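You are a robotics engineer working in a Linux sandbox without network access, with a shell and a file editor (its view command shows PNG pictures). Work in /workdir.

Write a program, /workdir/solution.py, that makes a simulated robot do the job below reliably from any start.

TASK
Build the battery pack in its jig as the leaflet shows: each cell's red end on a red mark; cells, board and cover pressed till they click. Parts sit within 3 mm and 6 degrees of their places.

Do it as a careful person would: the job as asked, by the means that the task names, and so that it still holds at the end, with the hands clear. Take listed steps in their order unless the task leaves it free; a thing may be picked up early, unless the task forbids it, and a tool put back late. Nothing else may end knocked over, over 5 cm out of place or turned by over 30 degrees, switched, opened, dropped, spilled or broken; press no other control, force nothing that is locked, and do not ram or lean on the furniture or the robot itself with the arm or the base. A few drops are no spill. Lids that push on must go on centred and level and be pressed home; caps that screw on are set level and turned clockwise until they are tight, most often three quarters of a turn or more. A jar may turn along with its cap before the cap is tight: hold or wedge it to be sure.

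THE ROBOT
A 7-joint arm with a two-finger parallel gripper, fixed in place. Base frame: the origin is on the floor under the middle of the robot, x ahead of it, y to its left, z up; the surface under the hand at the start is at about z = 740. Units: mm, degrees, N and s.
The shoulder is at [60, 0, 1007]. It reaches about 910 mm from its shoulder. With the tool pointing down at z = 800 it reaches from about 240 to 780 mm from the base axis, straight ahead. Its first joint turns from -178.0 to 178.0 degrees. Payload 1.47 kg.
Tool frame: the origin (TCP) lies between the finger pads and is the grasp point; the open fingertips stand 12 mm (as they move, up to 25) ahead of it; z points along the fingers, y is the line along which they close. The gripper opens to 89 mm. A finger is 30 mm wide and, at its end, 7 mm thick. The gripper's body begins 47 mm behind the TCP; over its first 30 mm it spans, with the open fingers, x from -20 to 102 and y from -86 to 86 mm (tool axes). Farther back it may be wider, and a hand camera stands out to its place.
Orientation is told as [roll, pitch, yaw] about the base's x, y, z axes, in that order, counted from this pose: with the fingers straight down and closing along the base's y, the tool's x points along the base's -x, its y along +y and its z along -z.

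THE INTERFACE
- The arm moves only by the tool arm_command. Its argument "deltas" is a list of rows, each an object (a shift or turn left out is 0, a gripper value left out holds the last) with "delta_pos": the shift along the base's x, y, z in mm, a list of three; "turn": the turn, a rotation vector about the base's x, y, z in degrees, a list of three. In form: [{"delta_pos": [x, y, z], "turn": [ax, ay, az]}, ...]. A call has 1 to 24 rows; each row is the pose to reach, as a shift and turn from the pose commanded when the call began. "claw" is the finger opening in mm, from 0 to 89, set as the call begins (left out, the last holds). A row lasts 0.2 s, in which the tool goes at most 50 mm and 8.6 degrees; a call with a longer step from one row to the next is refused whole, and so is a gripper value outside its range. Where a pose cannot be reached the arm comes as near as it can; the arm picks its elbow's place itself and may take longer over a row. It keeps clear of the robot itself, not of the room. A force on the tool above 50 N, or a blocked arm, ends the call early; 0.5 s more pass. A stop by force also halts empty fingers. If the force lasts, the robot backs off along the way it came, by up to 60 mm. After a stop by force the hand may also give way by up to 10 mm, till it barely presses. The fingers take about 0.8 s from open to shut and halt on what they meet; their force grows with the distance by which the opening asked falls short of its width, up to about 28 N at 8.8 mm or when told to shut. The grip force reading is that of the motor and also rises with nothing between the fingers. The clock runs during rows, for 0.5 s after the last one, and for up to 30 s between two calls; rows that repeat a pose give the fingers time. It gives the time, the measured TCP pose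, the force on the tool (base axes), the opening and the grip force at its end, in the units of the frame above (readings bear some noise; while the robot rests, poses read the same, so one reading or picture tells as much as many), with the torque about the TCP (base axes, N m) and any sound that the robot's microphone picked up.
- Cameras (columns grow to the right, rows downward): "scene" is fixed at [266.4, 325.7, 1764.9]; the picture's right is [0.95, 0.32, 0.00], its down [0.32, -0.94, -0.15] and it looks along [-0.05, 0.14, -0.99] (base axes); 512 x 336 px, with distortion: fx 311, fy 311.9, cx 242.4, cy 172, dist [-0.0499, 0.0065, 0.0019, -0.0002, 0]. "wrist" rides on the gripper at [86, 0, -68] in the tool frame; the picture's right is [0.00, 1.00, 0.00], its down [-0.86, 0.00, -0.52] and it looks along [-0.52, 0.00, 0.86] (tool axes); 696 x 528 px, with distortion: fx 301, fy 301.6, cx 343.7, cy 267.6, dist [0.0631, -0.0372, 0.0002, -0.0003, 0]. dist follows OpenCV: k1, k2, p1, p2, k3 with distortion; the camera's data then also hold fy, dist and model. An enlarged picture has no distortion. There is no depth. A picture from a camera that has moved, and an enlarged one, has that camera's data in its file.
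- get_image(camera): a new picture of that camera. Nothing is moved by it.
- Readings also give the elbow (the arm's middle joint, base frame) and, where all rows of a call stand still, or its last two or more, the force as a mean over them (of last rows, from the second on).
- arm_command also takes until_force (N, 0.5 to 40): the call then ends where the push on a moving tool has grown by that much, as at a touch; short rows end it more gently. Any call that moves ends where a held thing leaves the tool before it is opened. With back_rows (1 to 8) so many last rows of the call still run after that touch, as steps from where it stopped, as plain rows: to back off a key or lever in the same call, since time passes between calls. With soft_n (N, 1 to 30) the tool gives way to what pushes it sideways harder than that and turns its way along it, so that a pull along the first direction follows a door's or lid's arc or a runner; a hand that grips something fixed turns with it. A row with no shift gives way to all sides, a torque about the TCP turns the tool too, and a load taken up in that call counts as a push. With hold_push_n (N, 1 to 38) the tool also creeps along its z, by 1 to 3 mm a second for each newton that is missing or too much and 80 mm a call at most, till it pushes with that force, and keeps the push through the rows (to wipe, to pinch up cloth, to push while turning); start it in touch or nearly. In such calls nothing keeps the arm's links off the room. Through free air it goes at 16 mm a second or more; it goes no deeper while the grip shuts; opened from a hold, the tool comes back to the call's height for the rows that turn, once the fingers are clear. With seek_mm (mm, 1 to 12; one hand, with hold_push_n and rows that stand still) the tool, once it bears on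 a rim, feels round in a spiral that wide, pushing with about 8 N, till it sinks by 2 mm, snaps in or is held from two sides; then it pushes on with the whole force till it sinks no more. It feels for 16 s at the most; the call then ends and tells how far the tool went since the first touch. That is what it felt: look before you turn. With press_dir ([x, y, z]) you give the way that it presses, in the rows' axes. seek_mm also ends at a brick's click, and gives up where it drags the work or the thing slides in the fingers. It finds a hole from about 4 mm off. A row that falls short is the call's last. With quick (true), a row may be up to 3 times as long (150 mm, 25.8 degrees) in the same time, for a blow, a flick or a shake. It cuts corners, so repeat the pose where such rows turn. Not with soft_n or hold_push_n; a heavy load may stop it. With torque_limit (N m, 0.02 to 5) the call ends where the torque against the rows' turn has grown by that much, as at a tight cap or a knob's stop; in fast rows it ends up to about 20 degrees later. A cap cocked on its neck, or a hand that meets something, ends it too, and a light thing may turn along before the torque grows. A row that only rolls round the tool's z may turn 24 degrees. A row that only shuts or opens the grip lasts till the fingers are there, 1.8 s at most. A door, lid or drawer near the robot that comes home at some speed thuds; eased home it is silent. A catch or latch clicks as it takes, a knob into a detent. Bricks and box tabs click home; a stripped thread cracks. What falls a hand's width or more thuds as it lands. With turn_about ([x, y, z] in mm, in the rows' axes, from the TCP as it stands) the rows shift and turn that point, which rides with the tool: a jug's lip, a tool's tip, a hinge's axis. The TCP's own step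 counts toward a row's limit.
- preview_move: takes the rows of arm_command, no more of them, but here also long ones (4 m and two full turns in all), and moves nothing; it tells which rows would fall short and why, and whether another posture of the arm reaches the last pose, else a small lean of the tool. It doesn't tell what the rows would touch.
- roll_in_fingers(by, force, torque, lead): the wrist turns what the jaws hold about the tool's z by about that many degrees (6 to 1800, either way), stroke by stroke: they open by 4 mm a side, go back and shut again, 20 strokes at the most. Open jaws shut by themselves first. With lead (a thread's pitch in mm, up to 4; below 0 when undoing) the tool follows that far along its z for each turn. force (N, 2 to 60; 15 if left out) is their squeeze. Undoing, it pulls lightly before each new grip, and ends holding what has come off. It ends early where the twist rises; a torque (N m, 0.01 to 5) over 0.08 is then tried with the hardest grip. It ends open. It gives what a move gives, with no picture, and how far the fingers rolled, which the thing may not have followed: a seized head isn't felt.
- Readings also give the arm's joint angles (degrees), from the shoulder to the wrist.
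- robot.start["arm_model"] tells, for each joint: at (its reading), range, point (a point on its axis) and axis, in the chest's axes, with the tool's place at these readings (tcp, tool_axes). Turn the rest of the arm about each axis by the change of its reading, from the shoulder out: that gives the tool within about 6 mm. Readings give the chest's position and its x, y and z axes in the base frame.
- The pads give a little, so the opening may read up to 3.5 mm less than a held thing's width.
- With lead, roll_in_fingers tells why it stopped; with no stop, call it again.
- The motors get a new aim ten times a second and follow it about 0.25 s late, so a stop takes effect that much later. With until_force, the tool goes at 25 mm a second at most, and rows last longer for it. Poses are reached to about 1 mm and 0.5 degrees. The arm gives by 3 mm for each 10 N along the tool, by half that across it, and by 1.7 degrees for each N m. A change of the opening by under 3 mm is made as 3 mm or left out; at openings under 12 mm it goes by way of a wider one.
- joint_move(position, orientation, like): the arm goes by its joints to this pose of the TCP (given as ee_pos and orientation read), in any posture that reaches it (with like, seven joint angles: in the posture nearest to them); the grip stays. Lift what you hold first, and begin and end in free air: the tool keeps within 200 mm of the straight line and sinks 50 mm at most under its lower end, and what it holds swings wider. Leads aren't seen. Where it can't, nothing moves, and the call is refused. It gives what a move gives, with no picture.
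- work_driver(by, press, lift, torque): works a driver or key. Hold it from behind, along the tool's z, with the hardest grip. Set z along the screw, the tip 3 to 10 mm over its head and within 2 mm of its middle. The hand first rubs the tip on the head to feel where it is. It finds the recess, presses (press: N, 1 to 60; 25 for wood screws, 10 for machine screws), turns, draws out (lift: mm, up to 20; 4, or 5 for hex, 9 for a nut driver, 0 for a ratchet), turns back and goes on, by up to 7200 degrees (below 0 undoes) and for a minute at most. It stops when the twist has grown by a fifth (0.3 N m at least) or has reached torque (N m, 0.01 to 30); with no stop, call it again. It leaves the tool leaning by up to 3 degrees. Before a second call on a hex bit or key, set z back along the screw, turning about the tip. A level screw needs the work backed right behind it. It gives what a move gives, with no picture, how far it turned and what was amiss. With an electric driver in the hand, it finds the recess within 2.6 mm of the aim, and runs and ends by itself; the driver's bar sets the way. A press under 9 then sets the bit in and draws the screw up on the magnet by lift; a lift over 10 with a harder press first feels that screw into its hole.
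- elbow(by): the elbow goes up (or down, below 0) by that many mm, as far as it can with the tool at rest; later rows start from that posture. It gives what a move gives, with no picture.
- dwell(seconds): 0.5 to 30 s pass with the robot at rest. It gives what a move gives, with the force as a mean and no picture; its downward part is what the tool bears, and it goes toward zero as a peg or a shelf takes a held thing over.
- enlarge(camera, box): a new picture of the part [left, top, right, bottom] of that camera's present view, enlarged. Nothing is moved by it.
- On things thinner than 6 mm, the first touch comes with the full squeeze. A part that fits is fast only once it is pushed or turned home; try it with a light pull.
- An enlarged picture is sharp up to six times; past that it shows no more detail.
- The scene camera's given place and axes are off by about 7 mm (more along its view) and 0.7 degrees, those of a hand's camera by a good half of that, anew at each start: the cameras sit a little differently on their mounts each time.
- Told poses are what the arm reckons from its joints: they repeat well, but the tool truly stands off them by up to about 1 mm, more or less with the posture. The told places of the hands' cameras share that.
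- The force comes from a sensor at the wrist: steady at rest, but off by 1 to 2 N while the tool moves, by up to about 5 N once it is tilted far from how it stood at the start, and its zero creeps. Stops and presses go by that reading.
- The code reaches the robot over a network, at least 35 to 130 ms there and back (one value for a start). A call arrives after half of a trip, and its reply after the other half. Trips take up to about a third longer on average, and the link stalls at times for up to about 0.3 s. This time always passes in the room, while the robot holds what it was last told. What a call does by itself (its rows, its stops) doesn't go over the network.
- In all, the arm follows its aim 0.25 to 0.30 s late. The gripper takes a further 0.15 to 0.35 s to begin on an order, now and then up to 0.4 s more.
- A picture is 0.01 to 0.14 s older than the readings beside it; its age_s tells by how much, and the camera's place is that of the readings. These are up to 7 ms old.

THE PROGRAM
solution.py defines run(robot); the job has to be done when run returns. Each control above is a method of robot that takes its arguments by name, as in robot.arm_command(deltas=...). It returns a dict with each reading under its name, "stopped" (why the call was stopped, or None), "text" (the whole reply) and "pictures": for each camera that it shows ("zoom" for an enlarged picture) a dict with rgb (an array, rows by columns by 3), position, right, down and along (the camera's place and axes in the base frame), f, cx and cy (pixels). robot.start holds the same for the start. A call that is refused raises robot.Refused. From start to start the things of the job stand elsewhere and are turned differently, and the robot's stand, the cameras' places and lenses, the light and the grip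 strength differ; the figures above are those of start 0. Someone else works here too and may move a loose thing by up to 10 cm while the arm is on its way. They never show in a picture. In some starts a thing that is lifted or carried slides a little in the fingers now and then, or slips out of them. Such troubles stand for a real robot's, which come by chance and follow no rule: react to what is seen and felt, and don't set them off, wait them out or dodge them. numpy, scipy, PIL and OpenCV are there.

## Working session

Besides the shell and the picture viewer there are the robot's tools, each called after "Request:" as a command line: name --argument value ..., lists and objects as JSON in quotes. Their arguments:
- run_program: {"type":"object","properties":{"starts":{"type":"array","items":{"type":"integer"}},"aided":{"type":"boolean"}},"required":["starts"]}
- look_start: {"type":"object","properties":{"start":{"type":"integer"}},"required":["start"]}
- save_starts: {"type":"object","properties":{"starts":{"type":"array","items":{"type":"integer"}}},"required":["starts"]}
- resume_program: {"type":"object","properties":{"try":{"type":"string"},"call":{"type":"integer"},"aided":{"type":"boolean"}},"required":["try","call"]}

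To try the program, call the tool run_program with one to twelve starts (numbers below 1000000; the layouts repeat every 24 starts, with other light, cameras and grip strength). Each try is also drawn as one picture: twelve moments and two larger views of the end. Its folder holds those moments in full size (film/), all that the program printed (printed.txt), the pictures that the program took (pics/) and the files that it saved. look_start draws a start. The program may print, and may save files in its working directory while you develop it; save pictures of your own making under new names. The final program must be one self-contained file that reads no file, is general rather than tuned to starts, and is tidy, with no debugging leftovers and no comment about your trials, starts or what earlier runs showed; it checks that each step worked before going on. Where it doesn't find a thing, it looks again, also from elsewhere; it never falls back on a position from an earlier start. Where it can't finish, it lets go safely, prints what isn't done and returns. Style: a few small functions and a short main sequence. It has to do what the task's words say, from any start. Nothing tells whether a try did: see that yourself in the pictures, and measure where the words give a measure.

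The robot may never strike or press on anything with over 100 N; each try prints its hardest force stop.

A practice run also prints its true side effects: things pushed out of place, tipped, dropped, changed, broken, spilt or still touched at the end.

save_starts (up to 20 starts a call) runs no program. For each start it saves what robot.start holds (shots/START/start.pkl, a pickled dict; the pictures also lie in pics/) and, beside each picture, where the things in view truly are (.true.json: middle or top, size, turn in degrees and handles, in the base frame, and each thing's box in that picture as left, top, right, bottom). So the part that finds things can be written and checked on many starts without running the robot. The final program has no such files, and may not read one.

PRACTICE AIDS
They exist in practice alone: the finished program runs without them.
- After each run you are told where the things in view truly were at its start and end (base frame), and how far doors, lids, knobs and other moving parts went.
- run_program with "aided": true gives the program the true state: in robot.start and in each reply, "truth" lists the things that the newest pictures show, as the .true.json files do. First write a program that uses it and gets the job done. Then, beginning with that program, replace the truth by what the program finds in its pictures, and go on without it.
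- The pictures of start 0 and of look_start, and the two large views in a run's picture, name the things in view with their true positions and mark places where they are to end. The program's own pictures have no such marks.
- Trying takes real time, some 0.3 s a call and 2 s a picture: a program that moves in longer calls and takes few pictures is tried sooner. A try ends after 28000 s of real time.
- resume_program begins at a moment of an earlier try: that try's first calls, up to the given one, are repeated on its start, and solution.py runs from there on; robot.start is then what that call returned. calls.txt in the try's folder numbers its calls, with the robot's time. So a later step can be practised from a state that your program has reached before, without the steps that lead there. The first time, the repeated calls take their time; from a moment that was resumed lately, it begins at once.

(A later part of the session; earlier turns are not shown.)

View /workdir/pics/a.png

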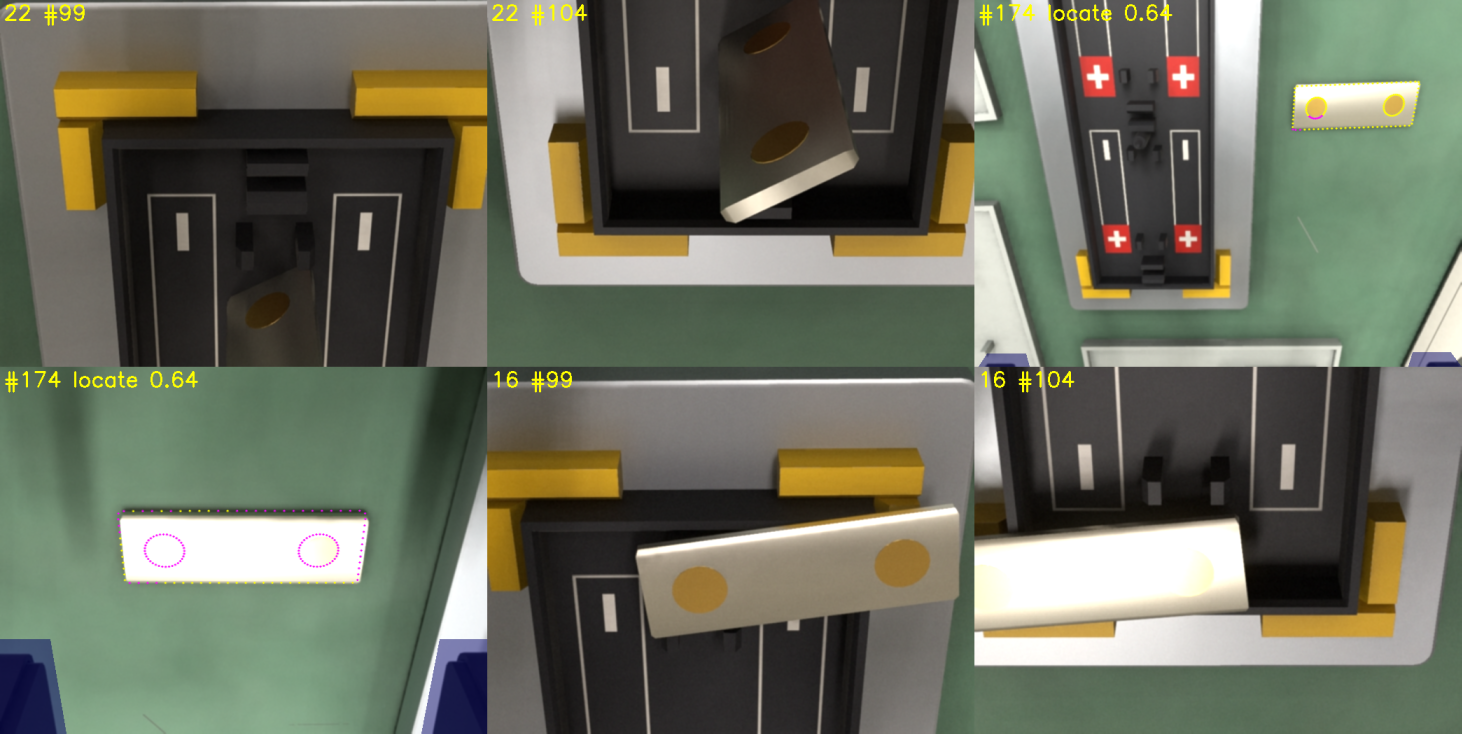

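```bash
cd /workdir && wc -l src/*.py && cat src/a_core.py src/b_models.py
```

```text
  195 src/a_core.py
  140 src/b_models.py
  205 src/c_view.py
   83 src/d_grasps.py
  278 src/e_bench.py
  390 src/f_job.py
 1291 total
"""Builds the battery pack in its jig: shell, four contact plates, six cells, board, cover.

Poses are 4 x 4 matrices in the base frame; lengths are in mm and angles in degrees.
"""
from contextlib import suppress
from dataclasses import dataclass
from itertools import product

import cv2
import numpy as np
from scipy.optimize import least_squares
from scipy.spatial import ConvexHull
from scipy.spatial.transform import Rotation

BENCH_Z = 740.0
SHOULDER = np.array([60.0, 0.0, 1007.0])
UP = np.array([0.0, 0.0, 1.0])
DOWNWARD = np.diag([-1.0, 1.0, -1.0, 1.0])


class Trouble(Exception):
    """A step did not work as it should."""


# ---------------------------------------------------------------- poses

def pose(position=(0, 0, 0), yaw=0.0, lean=(0, 0, 0)):
    """A turn about z, then a lean (rotation vector), then a shift."""
    result = np.eye(4)
    result[:3, :3] = (Rotation.from_rotvec(lean, degrees=True)
                      * Rotation.from_rotvec(UP * yaw, degrees=True)).as_matrix()
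    result[:3, 3] = position
    return result


def split(matrix):
    """The position, yaw and lean that pose() would take to give this matrix."""
    axis = np.cross(UP, matrix[:3, 2])
    sine = np.linalg.norm(axis)
    lean = axis * np.degrees(np.arctan2(sine, matrix[2, 2])) / max(sine, 1e-9)
    level = pose(lean=-lean) @ matrix
    return matrix[:3, 3].copy(), np.degrees(np.arctan2(level[1, 0], level[0, 0])), lean


def shift(x=0.0, y=0.0, z=0.0):
    return pose((x, y, z))


def inverse(matrix):
    return np.linalg.inv(matrix)


def carry(matrix, points):
    return np.asarray(points, float) @ matrix[:3, :3].T + matrix[:3, 3]


def rotation_between(start, end):
    return Rotation.from_matrix(end[:3, :3] @ start[:3, :3].T).as_rotvec(degrees=True)


def apart(one, other):
    """The distance and the angle between two poses."""
    return np.linalg.norm(one[:3, 3] - other[:3, 3]), np.linalg.norm(rotation_between(one, other))


def wrap(angle):
    return (angle + 180) % 360 - 180


def azimuth(point):
    return np.degrees(np.arctan2(point[1] - SHOULDER[1], point[0] - SHOULDER[0]))


def raised(matrix, height):
    return shift(z=height - matrix[2, 3]) @ matrix


def fingertip(opening):
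    """How far the fingertips stand ahead of the TCP."""
    return np.interp(opening, [0, 6, 13, 25, 30, 40, 57, 70, 89],
                     [24.8, 25.2, 25.5, 25.5, 25.2, 24.4, 22, 19, 12.2])


# ---------------------------------------------------------------- the arm

class Arm:
    """Moves the tool to absolute poses and keeps the latest readings."""

    def __init__(self, robot):
        self.robot, self.reading, self.snaps = robot, robot.start, 0
        self.aim = self.tool

    @property
    def tool(self):
        result = shift(*self.reading["ee_pos"])
        result[:3, :3] = Rotation.from_euler("xyz", self.reading["orientation"], degrees=True).as_matrix()
        return result @ DOWNWARD

    @property
    def opening(self):
        return self.reading["gripper_width"]

    def command(self, rows, **options):
        self.reading = self.robot.arm_command(deltas=rows, **options)
        self.snaps += any(word in str(self.reading.get("heard")) for word in ("snap", "click"))
        return self.reading["stopped"]

    def twist_to(self, goal):
        """The turn about the vertical that leaves the last joint nearest its middle, and that joint's angle."""
        here = self.reading["joint angles"][6] + wrap(azimuth(goal[:3, 3]) - azimuth(self.aim[:3, 3]))
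        joint = wrap(here - split(goal @ DOWNWARD)[1] + split(self.aim @ DOWNWARD)[1])
        return here - joint, joint

    def path(self, goal, step):
        (start, yaw, lean), (end, _, end_lean) = split(self.aim @ DOWNWARD), split(goal @ DOWNWARD)
        twist = self.twist_to(goal)[0]
        if abs(wrap(twist)) < 20:
            twist = wrap(twist)
        count = max(np.linalg.norm(end - start) / step, np.hypot(twist, np.linalg.norm(end_lean - lean)) / 7.5, 1)
        return [pose(start + t * (end - start), yaw + t * twist, lean + t * (end_lean - lean)) @ DOWNWARD
                for t in np.linspace(0, 1, int(np.ceil(count)) + 1)[1:]]

    def rows(self, poses):
        return [{"delta_pos": (p[:3, 3] - self.aim[:3, 3]).tolist(), "turn": rotation_between(self.aim, p).tolist()}
                for p in poses]

    def follow(self, poses, **options):
        """Runs through the poses; tells why it was stopped, if it was."""
        for first in range(0, len(poses), 22):
            part = poses[first:first + 22]
            stopped = self.command(self.rows(part), **options)
            if stopped:
                line = part[-1][:3, 3] - self.aim[:3, 3]
                gone = (self.tool[:3, 3] - self.aim[:3, 3]) @ line / max(line @ line, 1e-6)
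                on_line = shift(*(gone * line)) @ self.aim
                self.aim = on_line if max(apart(on_line, self.tool)) < 2.5 else self.tool
                return stopped
            self.aim = part[-1]
        return None

    def move(self, goal, step=40, settle=0, **options):
        """A move through free air."""
        for _ in range(3):
            stopped = self.follow(self.path(goal, step) + [goal] * settle, **options)
            if stopped:
                raise Trouble("a move was stopped: " + stopped)
            if max(apart(self.tool, goal)) < 2:
                drift = 0.3 * (self.tool[:3, 3] - goal[:3, 3])
                self.aim = shift(*drift) @ goal @ pose(lean=0.3 * goal[:3, :3].T @ rotation_between(goal, self.tool))
                return
            self.aim = self.tool
        raise Trouble("a pose is out of reach")

    def touch(self, goal, force=4, step=3):
        """Goes toward the goal till something resists; tells whether something did."""
        return bool(self.follow(self.path(goal, step), until_force=force))

    def grip(self, opening):
        self.command([{"delta_pos": [0, 0, 0]}], claw=float(opening))

    def is_twisted(self):
        """Whether the elbow has wandered far aside or the wrist has flipped."""
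        joints = self.reading["joint angles"]
        return abs(joints[2]) > 55 or abs(joints[4]) > 100

    def reaches(self, goal):
        poses = self.path(goal, 40)[1::2] + [goal]
        return "would fall short" not in self.robot.preview_move(deltas=self.rows(poses[-24:]))

    def tool_at(self, joints):
        model = self.robot.start["arm_model"]
        result = shift(*model["tcp"])
        result[:3, :3] = np.transpose(model["tool_axes"])
        for at, point, axis, angle in reversed(list(zip(model["at"], model["point"], model["axis"], joints))):
            result = pose(point, lean=np.multiply(axis, angle - at)) @ inverse(shift(*point)) @ result
        return shift(*self.robot.start["chest position"]) @ result

    def swing(self, goal, joints):
        """Goes to the goal by the joints, in the posture nearest to these angles."""
        angles = Rotation.from_matrix((goal @ DOWNWARD)[:3, :3]).as_euler("xyz", degrees=True)
        self.reading = self.robot.joint_move(position=goal[:3, 3].tolist(), orientation=angles.tolist(),
                                             like=[float(angle) for angle in joints])
        self.aim = self.tool

    def unwind(self, goal):
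        """Brings the elbow straight above the arm, at the goal or, step by step, near it."""
        heading = azimuth(goal[:3, 3])
        plain = [heading, 0, 0, 110, 0, 75, wrap(heading - split(goal @ DOWNWARD)[1] - 180)]
        try:
            self.swing(goal, plain)
        except self.robot.Refused:
            for joints in np.linspace(self.reading["joint angles"], plain, 17)[1:]:
                self.swing(self.tool_at(joints), joints)


# ---------------------------------------------------------------- what things look like

# Ranges of log(red / green), log(blue / green), log brightness (once the mat reads MAT) and local contrast.
MAT = np.log([76.0, 100.0, 86.0])
COLOURS = {
    "red": ((0.35, 9), (-0.6, 9), (-9, 9)),
    "teal": ((-9, -0.48), (-0.3, 9), (-9, 9)),
    "green": ((-9, -0.45), (-9, -0.3), (-9, 9)),
    "olive": ((-0.4, 0.05), (-9, -0.24), (-9, 0.15)),
    "laminate": ((-9, 0.05), (-9, -0.22), (-9, 0.4), (-9, -0.05)),
    "gold": ((-0.12, 0.6), (-9, -0.38), (-9, 9)),
    "brass": ((-0.12, 9), (-9, -0.45)),
    "grey": ((-0.13, 0.3), (-0.3, 0.3), (-0.4, 9)),
    "white": ((-0.13, 0.3), (-0.3, 0.3), (0.05, 9)),
    "dark": ((-0.2, 0.4), (-0.3, 0.4), (-9, -0.1)),
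    "any": ((-9, 9),),
}


def box(colour, x, y, z):
    """A convex body is a colour (None if it only stands in the way) and its corners."""
    return colour, np.array(list(product(x, y, z)), float)


def rod(colour, x, radius, y=0.0, z=0.0):
    angles = np.radians(np.arange(5, 360, 10))
    return colour, np.array([(end, y + radius * np.cos(a), z + radius * np.sin(a)) for end in x for a in angles])


def span(middle, half):
    return middle - half, middle + half


def basin(x, y, floor, rim, height):
    """A floor with a rim of that width and height round it; x and y are half its length and width."""
    return ([box(None, (-x, x), (-y, y), (0, floor))]
            + [box(None, (-x, x), (side * y, side * (y - rim)), (0, height)) for side in SIDES]
            + [box(None, (side * x, side * (x - rim)), (-y, y), (0, height)) for side in SIDES])


def tray(x, y, fittings=()):
    return [box("grey", (-x, x), (-y, y), (0, 7))], basin(x, y, 4, 3.5, 7) + list(fittings)


def top_points(corners):
    """Points on the top of a box."""
    low, high = corners.min(axis=0), corners.max(axis=0)
    x, y = (np.linspace(low[k], high[k], int((high[k] - low[k]) / 2.5) + 2) for k in (0, 1))
    return np.array(list(product(x, y, high[2:])))


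class Model:
    """The bodies that a thing is seen by and those that the hand has to avoid.

    height is that of its origin over the bench; freedom tells how far it may lie from a first estimate,
    and turns are the ways in which it may have landed after a fall.
    """

    def __init__(self, name, look, bulk=(), height=0, cues=None, freedom=(3, 3, 0.3, 0.1, 0.1, 2), turns=()):
        self.name, self.look, self.bulk, self.height = name, look, bulk, height
        self.freedom, self.turns = freedom, turns
        self.cues = cues or {colour for colour, _ in look if colour}
        self.faces = [ConvexHull(corners).equations if np.linalg.matrix_rank(corners - corners[0], 0.01) == 3
                      else None for _, corners in look]
        self.corners = np.vstack([corners for _, corners in look])
        self.size = np.abs(self.corners).max(axis=0)
        self.tops = np.vstack([np.zeros((0, 3))] + [top_points(corners) for _, corners in bulk])

    def among(self, others):
        """This model, partly hidden by other models at the given poses in its frame."""
        screens = [(None, carry(where, corners)) for model, where in others for _, corners in model.bulk]
        return Model(self.name, self.look + screens, (), self.height, self.cues, self.freedom)


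SIDES = (-1, 1)
SLOTS = (-103.5, -34.5, 34.5, 103.5)
BAYS = [(x, y) for y in (16.5, -16.5) for x in (-69, 0, 69)]
SOCKETS = [(x, 32.5) for x in (-63, -21, 21, 63)]

BRACKETS = [box("gold", (i * x, i * 120.2), (j * y, j * 36.2), (0, 7))
            for i in SIDES for j in SIDES for x, y in ((113.2, 13), (97, 29.2))]
JIG = Model("jig", BRACKETS, BRACKETS + [box(None, (-132, 132), (-46, 46), (-12, 0))], 12)

MARKS = [box("red", span(x + 20.85, 7.2), span(y, 6.25), (2.6,)) for x, y in BAYS]
PLUSES = [box("white", span(x + 20.85, i), span(y, j), (2.6,)) for x, y in BAYS for i, j in ((4, 1.1), (1.1, 4))]
WALLS = box("dark", (-112.5, 112.5), (-28.5, 28.5), (0, 11))
PINS = [box(None, span(side * 42, 2.5), (-2.5, 2.5), (0, 24)) for side in SIDES]
MINUSES = [box("white", span(x - 20.15, 4), span(y, 1.1), (2.6,)) for x, y in BAYS]
CLIPS = [box(None, span(x, 16.5), (-6.5, 6.5), (0, 11)) for x in SLOTS]
SHELL = Model("shell", MARKS + PLUSES + MINUSES + [WALLS], basin(112.5, 28.5, 2.5, 2, 11) + CLIPS + PINS, 4,
              ["red", "dark"], (3, 3, 4, 10, 3, 2))
PRINT = Model("marks", MARKS + PLUSES, cues=["red"], freedom=(5, 5, 5, 1, 1, 2))

DISCS = [rod("brass", (x,), radius, side * 16.5, 8.7) for x, radius in ((-1.1, 4.5), (1.1, 4)) for side in SIDES]
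SHEET = box(None, (-1, 1), (-25.7, 25.7), (0, 17.4))
PLATE = Model("contact plate", DISCS + [SHEET], [SHEET], 4, freedom=(3, 3, 0.5, 0.3, 3, 2))
TOPPLED = pose((-8.7, 0, 1.2), lean=(0, 90, 0))
EITHER_WAY = [rod("brass", (i * 1.1,), 4.25, j * 16.5, 8.7) for i in SIDES for j in SIDES] + [("any", SHEET[1])]
FALLEN = Model("fallen plate", [(colour, carry(TOPPLED, corners)) for colour, corners in EITHER_WAY],
               (), 0, ["brass"], (4, 4, 6, 15, 15, 5), [pose(lean=(0, lean, 0)) for lean in (0, 45, -45, 85, -85)])

CAN = [rod("teal", (-32.1, 21.9), 9.1), rod("red", (21.9, 31.9), 9.1)]
CELL = Model("cell", CAN, [box(None, span(0, 32.5), span(0, 9), span(0, 9))], 11, freedom=(3, 3, 4, 0.01, 6, 3))

STRIPS = [box("green", x, (-6.5, 6.5), (0, 1.6)) for x in ((-65, -1), (29, 65))]
CONNECTOR = box("grey", (-1, 29), (-6.3, 6.3), (1.6, 13))
CHIPS = [box("dark", span(x, 3.5), (-3, 3), (1.6, 2.6)) for x in (-56.2, -28.2, -16.2, 55)]
CONTACTS = [box("dark", span(14 + 3.5 * k, 0.5), (-4, 4), (13,)) for k in range(-3, 4)]
BOARD = Model("board", STRIPS + [CONNECTOR] + CHIPS + CONTACTS, STRIPS + [CONNECTOR], 2, ["green"],
              (4, 4, 6, 8, 8, 3))
ON_EDGE = pose((0, -0.8, 0), lean=(-90, 0, 0))
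FACES = [box("any", (-65, 65), (-6.5, 6.5), (0, 1.6)), box("laminate", (-64, 64), (-6, 6), (0.2, 1.4)),
         box("olive", (-64.9, 64.9), (-6.4, 6.4), (0,)), ("any", CONNECTOR[1])]
TUMBLED = Model("tumbled board", [(colour, carry(ON_EDGE, corners)) for colour, corners in FACES],
                (), 0, ["laminate"], (4, 4, 6, 15, 8, 3),
                [pose(yaw=yaw) @ pose(lean=(roll, 0, 0)) for yaw in (0, 180) for roll in (0, 90, -90, 180)])

LID = box("dark", (-112.5, 112.5), (-28.5, 28.5), (0, 15))
COVER = Model("cover", [LID, box("white", (-100.5, -16), (-20, 20), (15,))], [LID], 4, freedom=(3, 3, 4, 10, 3, 2))

SHELL_TRAY = Model("shell tray", *tray(125, 88))
PEGS = [box(None, span(x + i * 24, 2), span(y + j * 11, 1.5), (0, 14))
        for x in (-50, 50) for y in (-52, 0, 52) for i in SIDES for j in SIDES]
CELL_TRAY = Model("cell tray", *tray(108, 88, PEGS))
HOLDERS = ([box(None, span(x, 4), span(y, 29), (0, 10)) for x, y in SOCKETS]
           + [box(None, span(side * 22, 6), span(-41, 6), (0, 12)) for side in SIDES])
PLATE_TRAY = Model("plate tray", *tray(85, 73, HOLDERS))
LEAFLET = Model("leaflet", [box("grey", (-210, 210), (0, 40), (0,))])
PAGE = Model("page", [("grey", np.array([(x, z / 2, z) for x in (-210, 210) for z in (0, 120)], float))],
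             freedom=(40, 5, 0.1, 0.5, 0.1, 3))


def fingers(opening, margin=0.8):
    """The fingers in the tool's frame, as boxes."""
    inner, tip = opening / 2 - margin, fingertip(opening) + margin
    pieces = ((15, 7, 0, 12), (15, 10, 12, 22), (16, 22, 22, 45), (18, 42, 45, 75))
    return [box(None, span(0, x + margin), (side * inner, side * (inner + thick + 2 * margin)), (tip - far, tip - near))
            for side in SIDES for x, thick, near, far in pieces]
```

```bash
cd /workdir && cat src/c_view.py src/d_grasps.py
```

```text
# ---------------------------------------------------------------- seeing

class View:
    """A picture with its camera; mount is the correction to the camera's told pose."""

    def __init__(self, picture, mount=np.eye(4), mat=MAT, cover=()):
        self.rgb = cv2.GaussianBlur(np.float32(picture["rgb"]), (0, 0), 0.9)
        self.focal, self.centre = picture["f"], np.array([picture["cx"], picture["cy"]])
        self.distortion = picture.get("dist", [0, 0])[:2]
        self.told = shift(*picture["position"])
        self.told[:3, :3] = np.transpose([picture["right"], picture["down"], picture["along"]])
        self.camera, self.mat, self.maps = self.told @ mount, mat, {}
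        self.hidden = np.zeros(self.rgb.shape[:2], np.uint8)
        for corners in cover:
            cv2.fillConvexPoly(self.hidden, cv2.convexHull(np.int32(self.project(corners))), 1)

    def project(self, points):
        local = (np.asarray(points, float) - self.camera[:3, 3]) @ self.camera[:3, :3]
        flat = local[..., :2] / np.maximum(local[..., 2:], 1)
        radius = np.minimum((flat ** 2).sum(-1, keepdims=True), 2)
        return flat * (1 + self.distortion[0] * radius + self.distortion[1] * radius ** 2) * self.focal + self.centre

    def colour(self, name):
        """How well each pixel has this colour, from 0 to 1; NaN where the hand is in the way."""
        if name not in self.maps:
            red, green, blue = np.moveaxis(np.log(self.rgb + 4) - self.mat + MAT, -1, 0)
            light = (red + green + blue) / 3 - MAT.mean()
            values = red - green, blue - green, light, light - cv2.blur(light, (31, 31))
            inside = np.min([np.minimum(v - low, high - v) for v, (low, high) in zip(values, COLOURS[name])], axis=0)
            self.maps[name] = np.float32(np.where(self.hidden, np.nan, np.clip(inside / 0.12 + 0.5, 0, 1)))
        return self.maps[name]

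    def mat_pixels(self):
        red, green, blue = np.moveaxis(np.log(cv2.blur(self.rgb, (3, 3)) + 8), -1, 0)
        greenness = green - (red + blue) / 2
        return (greenness > np.percentile(greenness, 25) + 0.11) & (green - red > 0.03) & (green > 3.6)


def sample(image, pixels):
    """The image's values at these pixels; NaN outside it."""
    pixels = np.float32(np.clip(pixels, -9, 9999))
    return cv2.remap(np.float32(image), pixels[..., 0], pixels[..., 1], cv2.INTER_LINEAR, borderValue=(np.nan,) * 3)


def ground(frame, size, step, height=0.0):
    """A grid of points round the frame's origin."""
    x, y = np.meshgrid(*(np.arange(-(half // step), half // step + 1) * step for half in size))
    return carry(frame, np.dstack([x, y, np.full(x.shape, float(height))]))


def find_mat(view):
    """The bench's frame (origin at the mat's front right corner, y to the back) and the mat's width."""
    points = ground(shift(z=BENCH_Z), (1000, 1000), 3)
    mask = cv2.morphologyEx(np.uint8(sample(view.mat_pixels(), view.project(points)) > 0.5), cv2.MORPH_OPEN,
                            np.ones((3, 3)))
    count, labels, stats, _ = cv2.connectedComponentsWithStats(cv2.dilate(mask, np.ones((19, 19))))
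    if count < 2 or stats[1:, 4].max() < 5000:
        raise Trouble("the mat is not in sight")
    mat = points[(labels == 1 + stats[1:, 4].argmax()) & (mask > 0)]
    middle, _, angle = cv2.minAreaRect(np.float32(mat[:, :2]))
    outward = np.degrees(np.arctan2(middle[1], middle[0]))
    yaw = min(angle + 90 * np.arange(4), key=lambda a: abs(wrap(a + 80 - outward)))
    (left, front), (right, _) = np.percentile(carry(pose(yaw=-yaw), mat)[:, :2], [0.3, 99.7], axis=0)
    return pose(yaw=yaw) @ shift(right, front, BENCH_Z), right - left


def stencil(bodies, yaw, step, radius):
    """Weights that add up what lies in the bodies' footprints and take off what lies just around them."""
    inside = np.zeros((2 * radius + 1,) * 2, np.uint8)
    for corners in bodies:
        outline = cv2.convexHull(np.int32((carry(pose(yaw=yaw), corners)[:, :2] / step + radius) * 16))
        cv2.fillConvexPoly(inside, outline, 1, shift=4)
    ring = cv2.dilate(inside, np.ones((5, 5))) - inside
    inside -= cv2.erode(inside, np.ones((9, 9)), borderValue=0)
    return np.float32(inside / inside.sum() - ring / ring.sum())


def search(views, model, frame, size, yaws=None, step=2.0):
    """Level poses of the model within size of the frame's origin with their scores (up to 1), best first."""
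    radius = int(np.linalg.norm(model.corners[:, :2], axis=1).max() / step) + 4
    padded = [half + radius * step for half in size]
    layers = []
    for colour in model.cues:
        bodies = [corners for name, corners in model.look if name == colour]
        points = ground(frame, padded, step, (bodies[0][:, 2].mean() + bodies[0][:, 2].max()) / 2)
        seen = np.ma.masked_invalid([sample(view.colour(colour), view.project(points)) for view in views])
        layers.append((bodies, np.float32(seen.mean(axis=0).filled(0.4))))
    low, high = yaws or (-180, 180)
    angles = np.linspace(low, high, int((high - low) * radius / 100) + 2)
    best = best_yaw = -9
    for yaw in angles:
        score = np.prod([cv2.matchTemplate(image, stencil(bodies, yaw, step, radius), cv2.TM_CCORR).clip(0)
                         for bodies, image in layers], axis=0) ** (1 / len(layers))
        best, best_yaw = np.maximum(best, score), np.where(score > best, yaw, best_yaw)
    rows, columns = np.nonzero((best == cv2.dilate(np.float32(best), np.ones((9, 9)))) & (best > 0.15))
    centre = (np.array(best.shape) - 1) / 2
    found = [(best[i, j], frame @ pose(((j - centre[1]) * step, (i - centre[0]) * step, 0), best_yaw[i, j]))
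             for i, j in zip(rows, columns)]
    return sorted(found, key=lambda item: -item[0])[:30]


def blocked(points, eye, faces):
    """Which points the convex body with these faces hides from the eye."""
    gap, rate = points @ faces[:, :3].T + faces[:, 3] + 0.05, (eye - points) @ faces[:, :3].T
    with np.errstate(divide="ignore", invalid="ignore"):
        at = -gap / rate
    return np.where(rate < 0, at, 0).max(axis=1).clip(0) < np.where(rate >= 0, at, 1).min(axis=1)


def outline(view, model, where):
    """Points of the model on the outlines of its bodies, their outward normals in the picture, and their colours."""
    points, normals, colours = [], [], []
    for colour, corners in model.look:
        if colour:
            pixels = view.project(carry(where, corners))
            order = cv2.convexHull(np.float32(pixels), returnPoints=False)[:, 0]
            for i, j in zip(order, np.roll(order, -1)):
                length = np.linalg.norm(corners[j] - corners[i])
                count = int(np.clip(length / 1.5, 1, 20 + length / 8))
                along = pixels[j] - pixels[i]
                points += [corners[i] + (corners[j] - corners[i]) * (k + 0.5) / count for k in range(count)]
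                normals += [np.array([along[1], -along[0]]) / max(np.linalg.norm(along), 1e-9)] * count
                colours += [colour] * count
    points, eye = np.array(points), carry(inverse(where), view.camera[:3, 3])
    seen = np.ones(len(points), bool)
    for (_, corners), faces in zip(model.look, model.faces):
        if faces is not None and corners is not WALLS[1]:
            seen &= ~blocked(points, eye, faces)
    return points[seen], np.array(normals)[seen], np.array(colours)[seen]


def edges(view, model, where, reach):
    """For each outline point in sight: the point, its normal, the edge found within reach (NaN if none), mm a pixel."""
    points, normals, colours = outline(view, model, where)
    if not len(points):
        return points, normals, normals, np.zeros(0)
    placed = carry(where, points)
    scale = (placed - view.camera[:3, 3]) @ view.camera[:3, 2] / view.focal
    pixels, half = view.project(placed), int(max(reach / np.median(np.abs(scale)), 2)) + 3
    track = pixels[:, None] + np.arange(-half, half + 1)[:, None] * normals[:, None]
    own = np.zeros(track.shape[:2])
    for colour in set(colours):
        own[colours == colour] = sample(view.colour(colour), track[colours == colour])
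    rgb = sample(view.rgb, track)
    slope = np.nan_to_num(np.linalg.norm(rgb[:, 2:] - rgb[:, :-2], axis=2))
    change = np.nan_to_num(np.maximum(own[:, :-6], own[:, 1:-5]) - np.minimum(own[:, 6:], own[:, 5:-1]))
    change[colours == "any"] = 0.31
    peak = (slope[:, 2:-2] >= slope[:, 1:-3]) & (slope[:, 2:-2] >= slope[:, 3:-1])
    score = slope[:, 2:-2] * change * (change > 0.3) * peak * (1 - 0.5 * np.linspace(-1, 1, change.shape[1]) ** 2)
    best, each = score.argmax(axis=1), np.arange(len(points))
    before, at, after = (slope[each, best + k] for k in (1, 2, 3))
    offset = best + 3 - half + 0.5 * (after - before) / np.maximum(2 * at - before - after, 1e-6)
    found = np.where(score[each, best, None] > 2, pixels + offset[:, None] * normals, np.nan)
    seen = ~np.isnan(own[:, half - 3] + own[:, half + 3])
    return points[seen], normals[seen], found[seen], scale[seen]


def nudge(values):
    """A small change of pose: a shift and a rotation vector."""
    return pose(values[:3], lean=values[3:6])


def fit(views, model, guess, freedom, reaches=(4, 2, 1, 0.7)):
    """The pose that lays the model's outlines on the edges seen, and the share of its outlines that were found.

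    freedom tells how far the thing may be from the guess along and about its own axes.
    """
    values, freedom, misses = np.zeros(6), np.array(freedom, float), np.zeros(0)
    for reach in reaches:
        matches = [(view, *edges(view, model, guess @ nudge(values), reach)) for view in views]

        def offsets(trial):
            where = guess @ nudge(trial)
            return np.concatenate([((view.project(carry(where, points)) - found) * normals).sum(1)
                                   / np.maximum(1, 0.2 / scale) for view, points, normals, found, scale in matches])

        if np.isfinite(offsets(values)).sum() < 12:
            return guess, 0.0
        for _ in range(6):
            misses = offsets(values)
            good = np.isfinite(misses)
            slopes = np.transpose([(offsets(values + 0.01 * unit) - misses)[good] / 0.01 for unit in np.eye(6)])
            weights = 0.15 / (1 + (misses[good] / (1.2 * reach)) ** 2) ** 2
            values = values - np.linalg.solve(slopes.T * weights @ slopes + np.diag(freedom ** -2),
                                              slopes.T * weights @ misses[good] + values / freedom ** 2)
    return guess @ nudge(values), np.sum(np.abs(misses) < 2) / max(len(misses), 40)


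def calibrate(sightings, guess):
    """The correction to the camera's mount that makes the views agree on the shell, its pose, and the misfit."""
    spots = np.array([corners.mean(axis=0) for _, corners in MARKS])
    in_camera = [carry(inverse(view.camera) @ where, spots) for view, where in sightings]

    def misses(values):
        placed = carry(guess @ pose(values[6:9], values[9]), spots)
        errors = []
        for (view, _), seen in zip(sightings, in_camera):
            local = carry(inverse(view.told @ nudge(values)), placed)
            errors.append((local[:, :2] / local[:, 2:] * seen[:, 2:] - seen[:, :2]).ravel())
        return np.concatenate(errors + [values[:6] * [0.03, 0.03, 0.03, 0.2, 0.2, 0.2], [values[8] * 0.5]])

    result = least_squares(misses, np.zeros(10), loss="soft_l1", f_scale=0.3)
    return nudge(result.x), guess @ pose(result.x[6:9], result.x[9]), np.sqrt(np.mean(result.fun[:-7] ** 2))




# ---------------------------------------------------------------- ways to grip

class Grasp:
    """The tool's pose in a thing's frame, and the thing's pose in the shut hand.

    low is the height of the fingertips' lowest edge in the thing's frame. A grasp that is not direct
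    only serves to move the thing to where a better one can be had.
    """

    def __init__(self, spot, width, opening, yaw, low, offset, pitch, roll, cost, direct):
        level = pose(spot, yaw)
        tips = shift(offset - pitch / 4, 0, low + 15 * abs(np.sin(np.radians(pitch))))
        tool = tips @ pose(lean=(0, pitch, 0)) @ shift(z=fingertip(width)) @ DOWNWARD
        self.tool, self.hold = level @ pose(lean=(roll, 0, 0)) @ tool, inverse(level @ tool)
        self.width, self.opening, self.low, self.direct = width, opening, low, direct
        self.cost = cost + 0.15 * (abs(offset) + abs(pitch) + abs(wrap(4 * roll)) / 4) + 6 * (not direct)

    def clearance(self, points):
        """How near the fingers come to these points of the tool's frame as they go in and shut."""
        x, y, behind = np.abs(points[:, 0]), np.abs(points[:, 1]), fingertip(self.width) - points[:, 2]
        outside = self.opening / 2 + np.interp(behind, [0, 12, 22, 45, 75], [7, 7.5, 10, 22, 42])
        return np.max([x - 15, y - outside, self.width / 2 - y, -1.5 * behind], axis=0).min(initial=99)


def grasps(spot, width, openings, yaws, lows, offsets=(0,), pitches=(0,), rolls=(0,), direct=True, extra=0):
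    """All combinations; the first opening and the first height cost least."""
    return [Grasp(spot, width, opening, yaw, low, offset, pitch, roll,
                  extra + 1.5 * (opening != openings[0]) + 0.5 * abs(low - lows[0]), direct)
            for opening, yaw, low, offset, pitch, roll in product(openings, yaws, lows, offsets, pitches, rolls)]


ACROSS, LENGTHWISE = (0, 180), (90, -90)
PLUG, WAIST = (14, 0, 0), (14, 5.7, 0)
PITCHES = (0, 8, -8, 16, -16, 23, -23, 30, -30)
GRASPS = {
    SHELL: grasps(0, 57, (72, 65), ACROSS, (3.5, 6, 7.5), (0, 20, -20, 45, -45)),
    PLATE: (grasps(0, 51, (62,), ACROSS, (7.5, 6), pitches=(0, -8, 8, -16, -21, -26))
            + grasps(0, 51, (62,), ACROSS, (9,), (0,), (0, -8, 8, -16, -21), (4, -4), extra=8)),
    CELL: (grasps(0, 18, (28, 23.5), ACROSS, (-4, -6), range(-8, 9, 4), PITCHES, (0, 9, -9))
           + grasps(0, 18, (28, 23.5), ACROSS, (-4, -6), (-20, -16, -12, 12, 16, 20), PITCHES, (0, 9, -9), direct=False)
           + grasps(0, 65, (78, 72), LENGTHWISE, (-4, -6, -1), (0, 6, -6), PITCHES, direct=False)),
    BOARD: (grasps(PLUG, 12.5, (28, 20), ACROSS, (3, 5.5), (0, 6, -6), PITCHES)
            + grasps(PLUG, 12.5, (20,), ACROSS, (5, 7), (0,), PITCHES, (9, -9, 17, -17), direct=False)
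            + grasps(PLUG, 30, (42, 37), LENGTHWISE, (4, 6.5), (0, 5, -5, 11, -11), PITCHES, direct=False)
            + grasps(PLUG, 30, (37,), LENGTHWISE, (6,), (0,), PITCHES, (7, -7), direct=False, extra=10)),
    TUMBLED: (grasps((14, 17.5, 0), 30, (39,), (-90,), (-4.5,), rolls=ACROSS, extra=-15)
              + grasps((14, 17.5, 0), 30, (39,), (90,), (-4.5,), rolls=ACROSS, direct=False)
              + grasps((-20, -1, 0), 2.6, (13,), ACROSS, (0,), rolls=ACROSS, direct=False, extra=6)
              + grasps(WAIST, 12.4, (28, 21), ACROSS, (-2.5, 0), (0, 6, -6), (0, 16, -16), range(0, 360, 15), False)),
    COVER: grasps(0, 57, (72, 65), ACROSS, (4, 7, 10), (0, 20, -20, 45, -45)),
    FALLEN: (grasps(0, 51, (62, 57), (0,), (-1.5,), (6,))
             + grasps(0, 17, (27, 23), LENGTHWISE, (-1.5,), range(-20, 21, 5), (0, 20, -20, 45), direct=False)
             + grasps(0, 51, (62, 57), ACROSS, (-1.5,), range(-6, 7, 3), (0, 20, -20, 45), direct=False, extra=2)),
}
LAID_LOW = grasps(0, 51, (62,), (0,), (-8.8,), (18,), (66,))[0]


def hull(opening):
    """Points on the outside of the gripper's body, its camera and the wrist, in the tool's frame."""
    angles = np.radians(np.arange(0, 360, 30))
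    return np.vstack([box(None, (-20, 20), span(0, opening / 2 + 42), (-47, -100))[1],
                      box(None, (102,), span(0, 48), (-47, -100))[1],
                      box(None, (-38, 38), span(0, 55), (-85, -150))[1],
                      [(48 * np.cos(a), 48 * np.sin(a), z) for a in angles for z in (-150, -290)]])


def stretch(tool):
    """How far from the shoulder the wrist has to be."""
    elbow_side = carry(tool, (0, 0, -247)) - SHOULDER
    along = elbow_side @ tool[:3, 2]
    return np.hypot(np.sqrt(elbow_side @ elbow_side - along ** 2) - 76, along)


def tucked(tool):
    """The pose, drawn toward the shoulder by as much as it lies beyond easy reach."""
    inward = (SHOULDER - tool[:3, 3]) * (1, 1, 0)
    return shift(*inward * max(stretch(tool) - 635, 0) / np.linalg.norm(inward)) @ tool


def backed(tool, distance):
    return tool @ shift(z=-distance)
```

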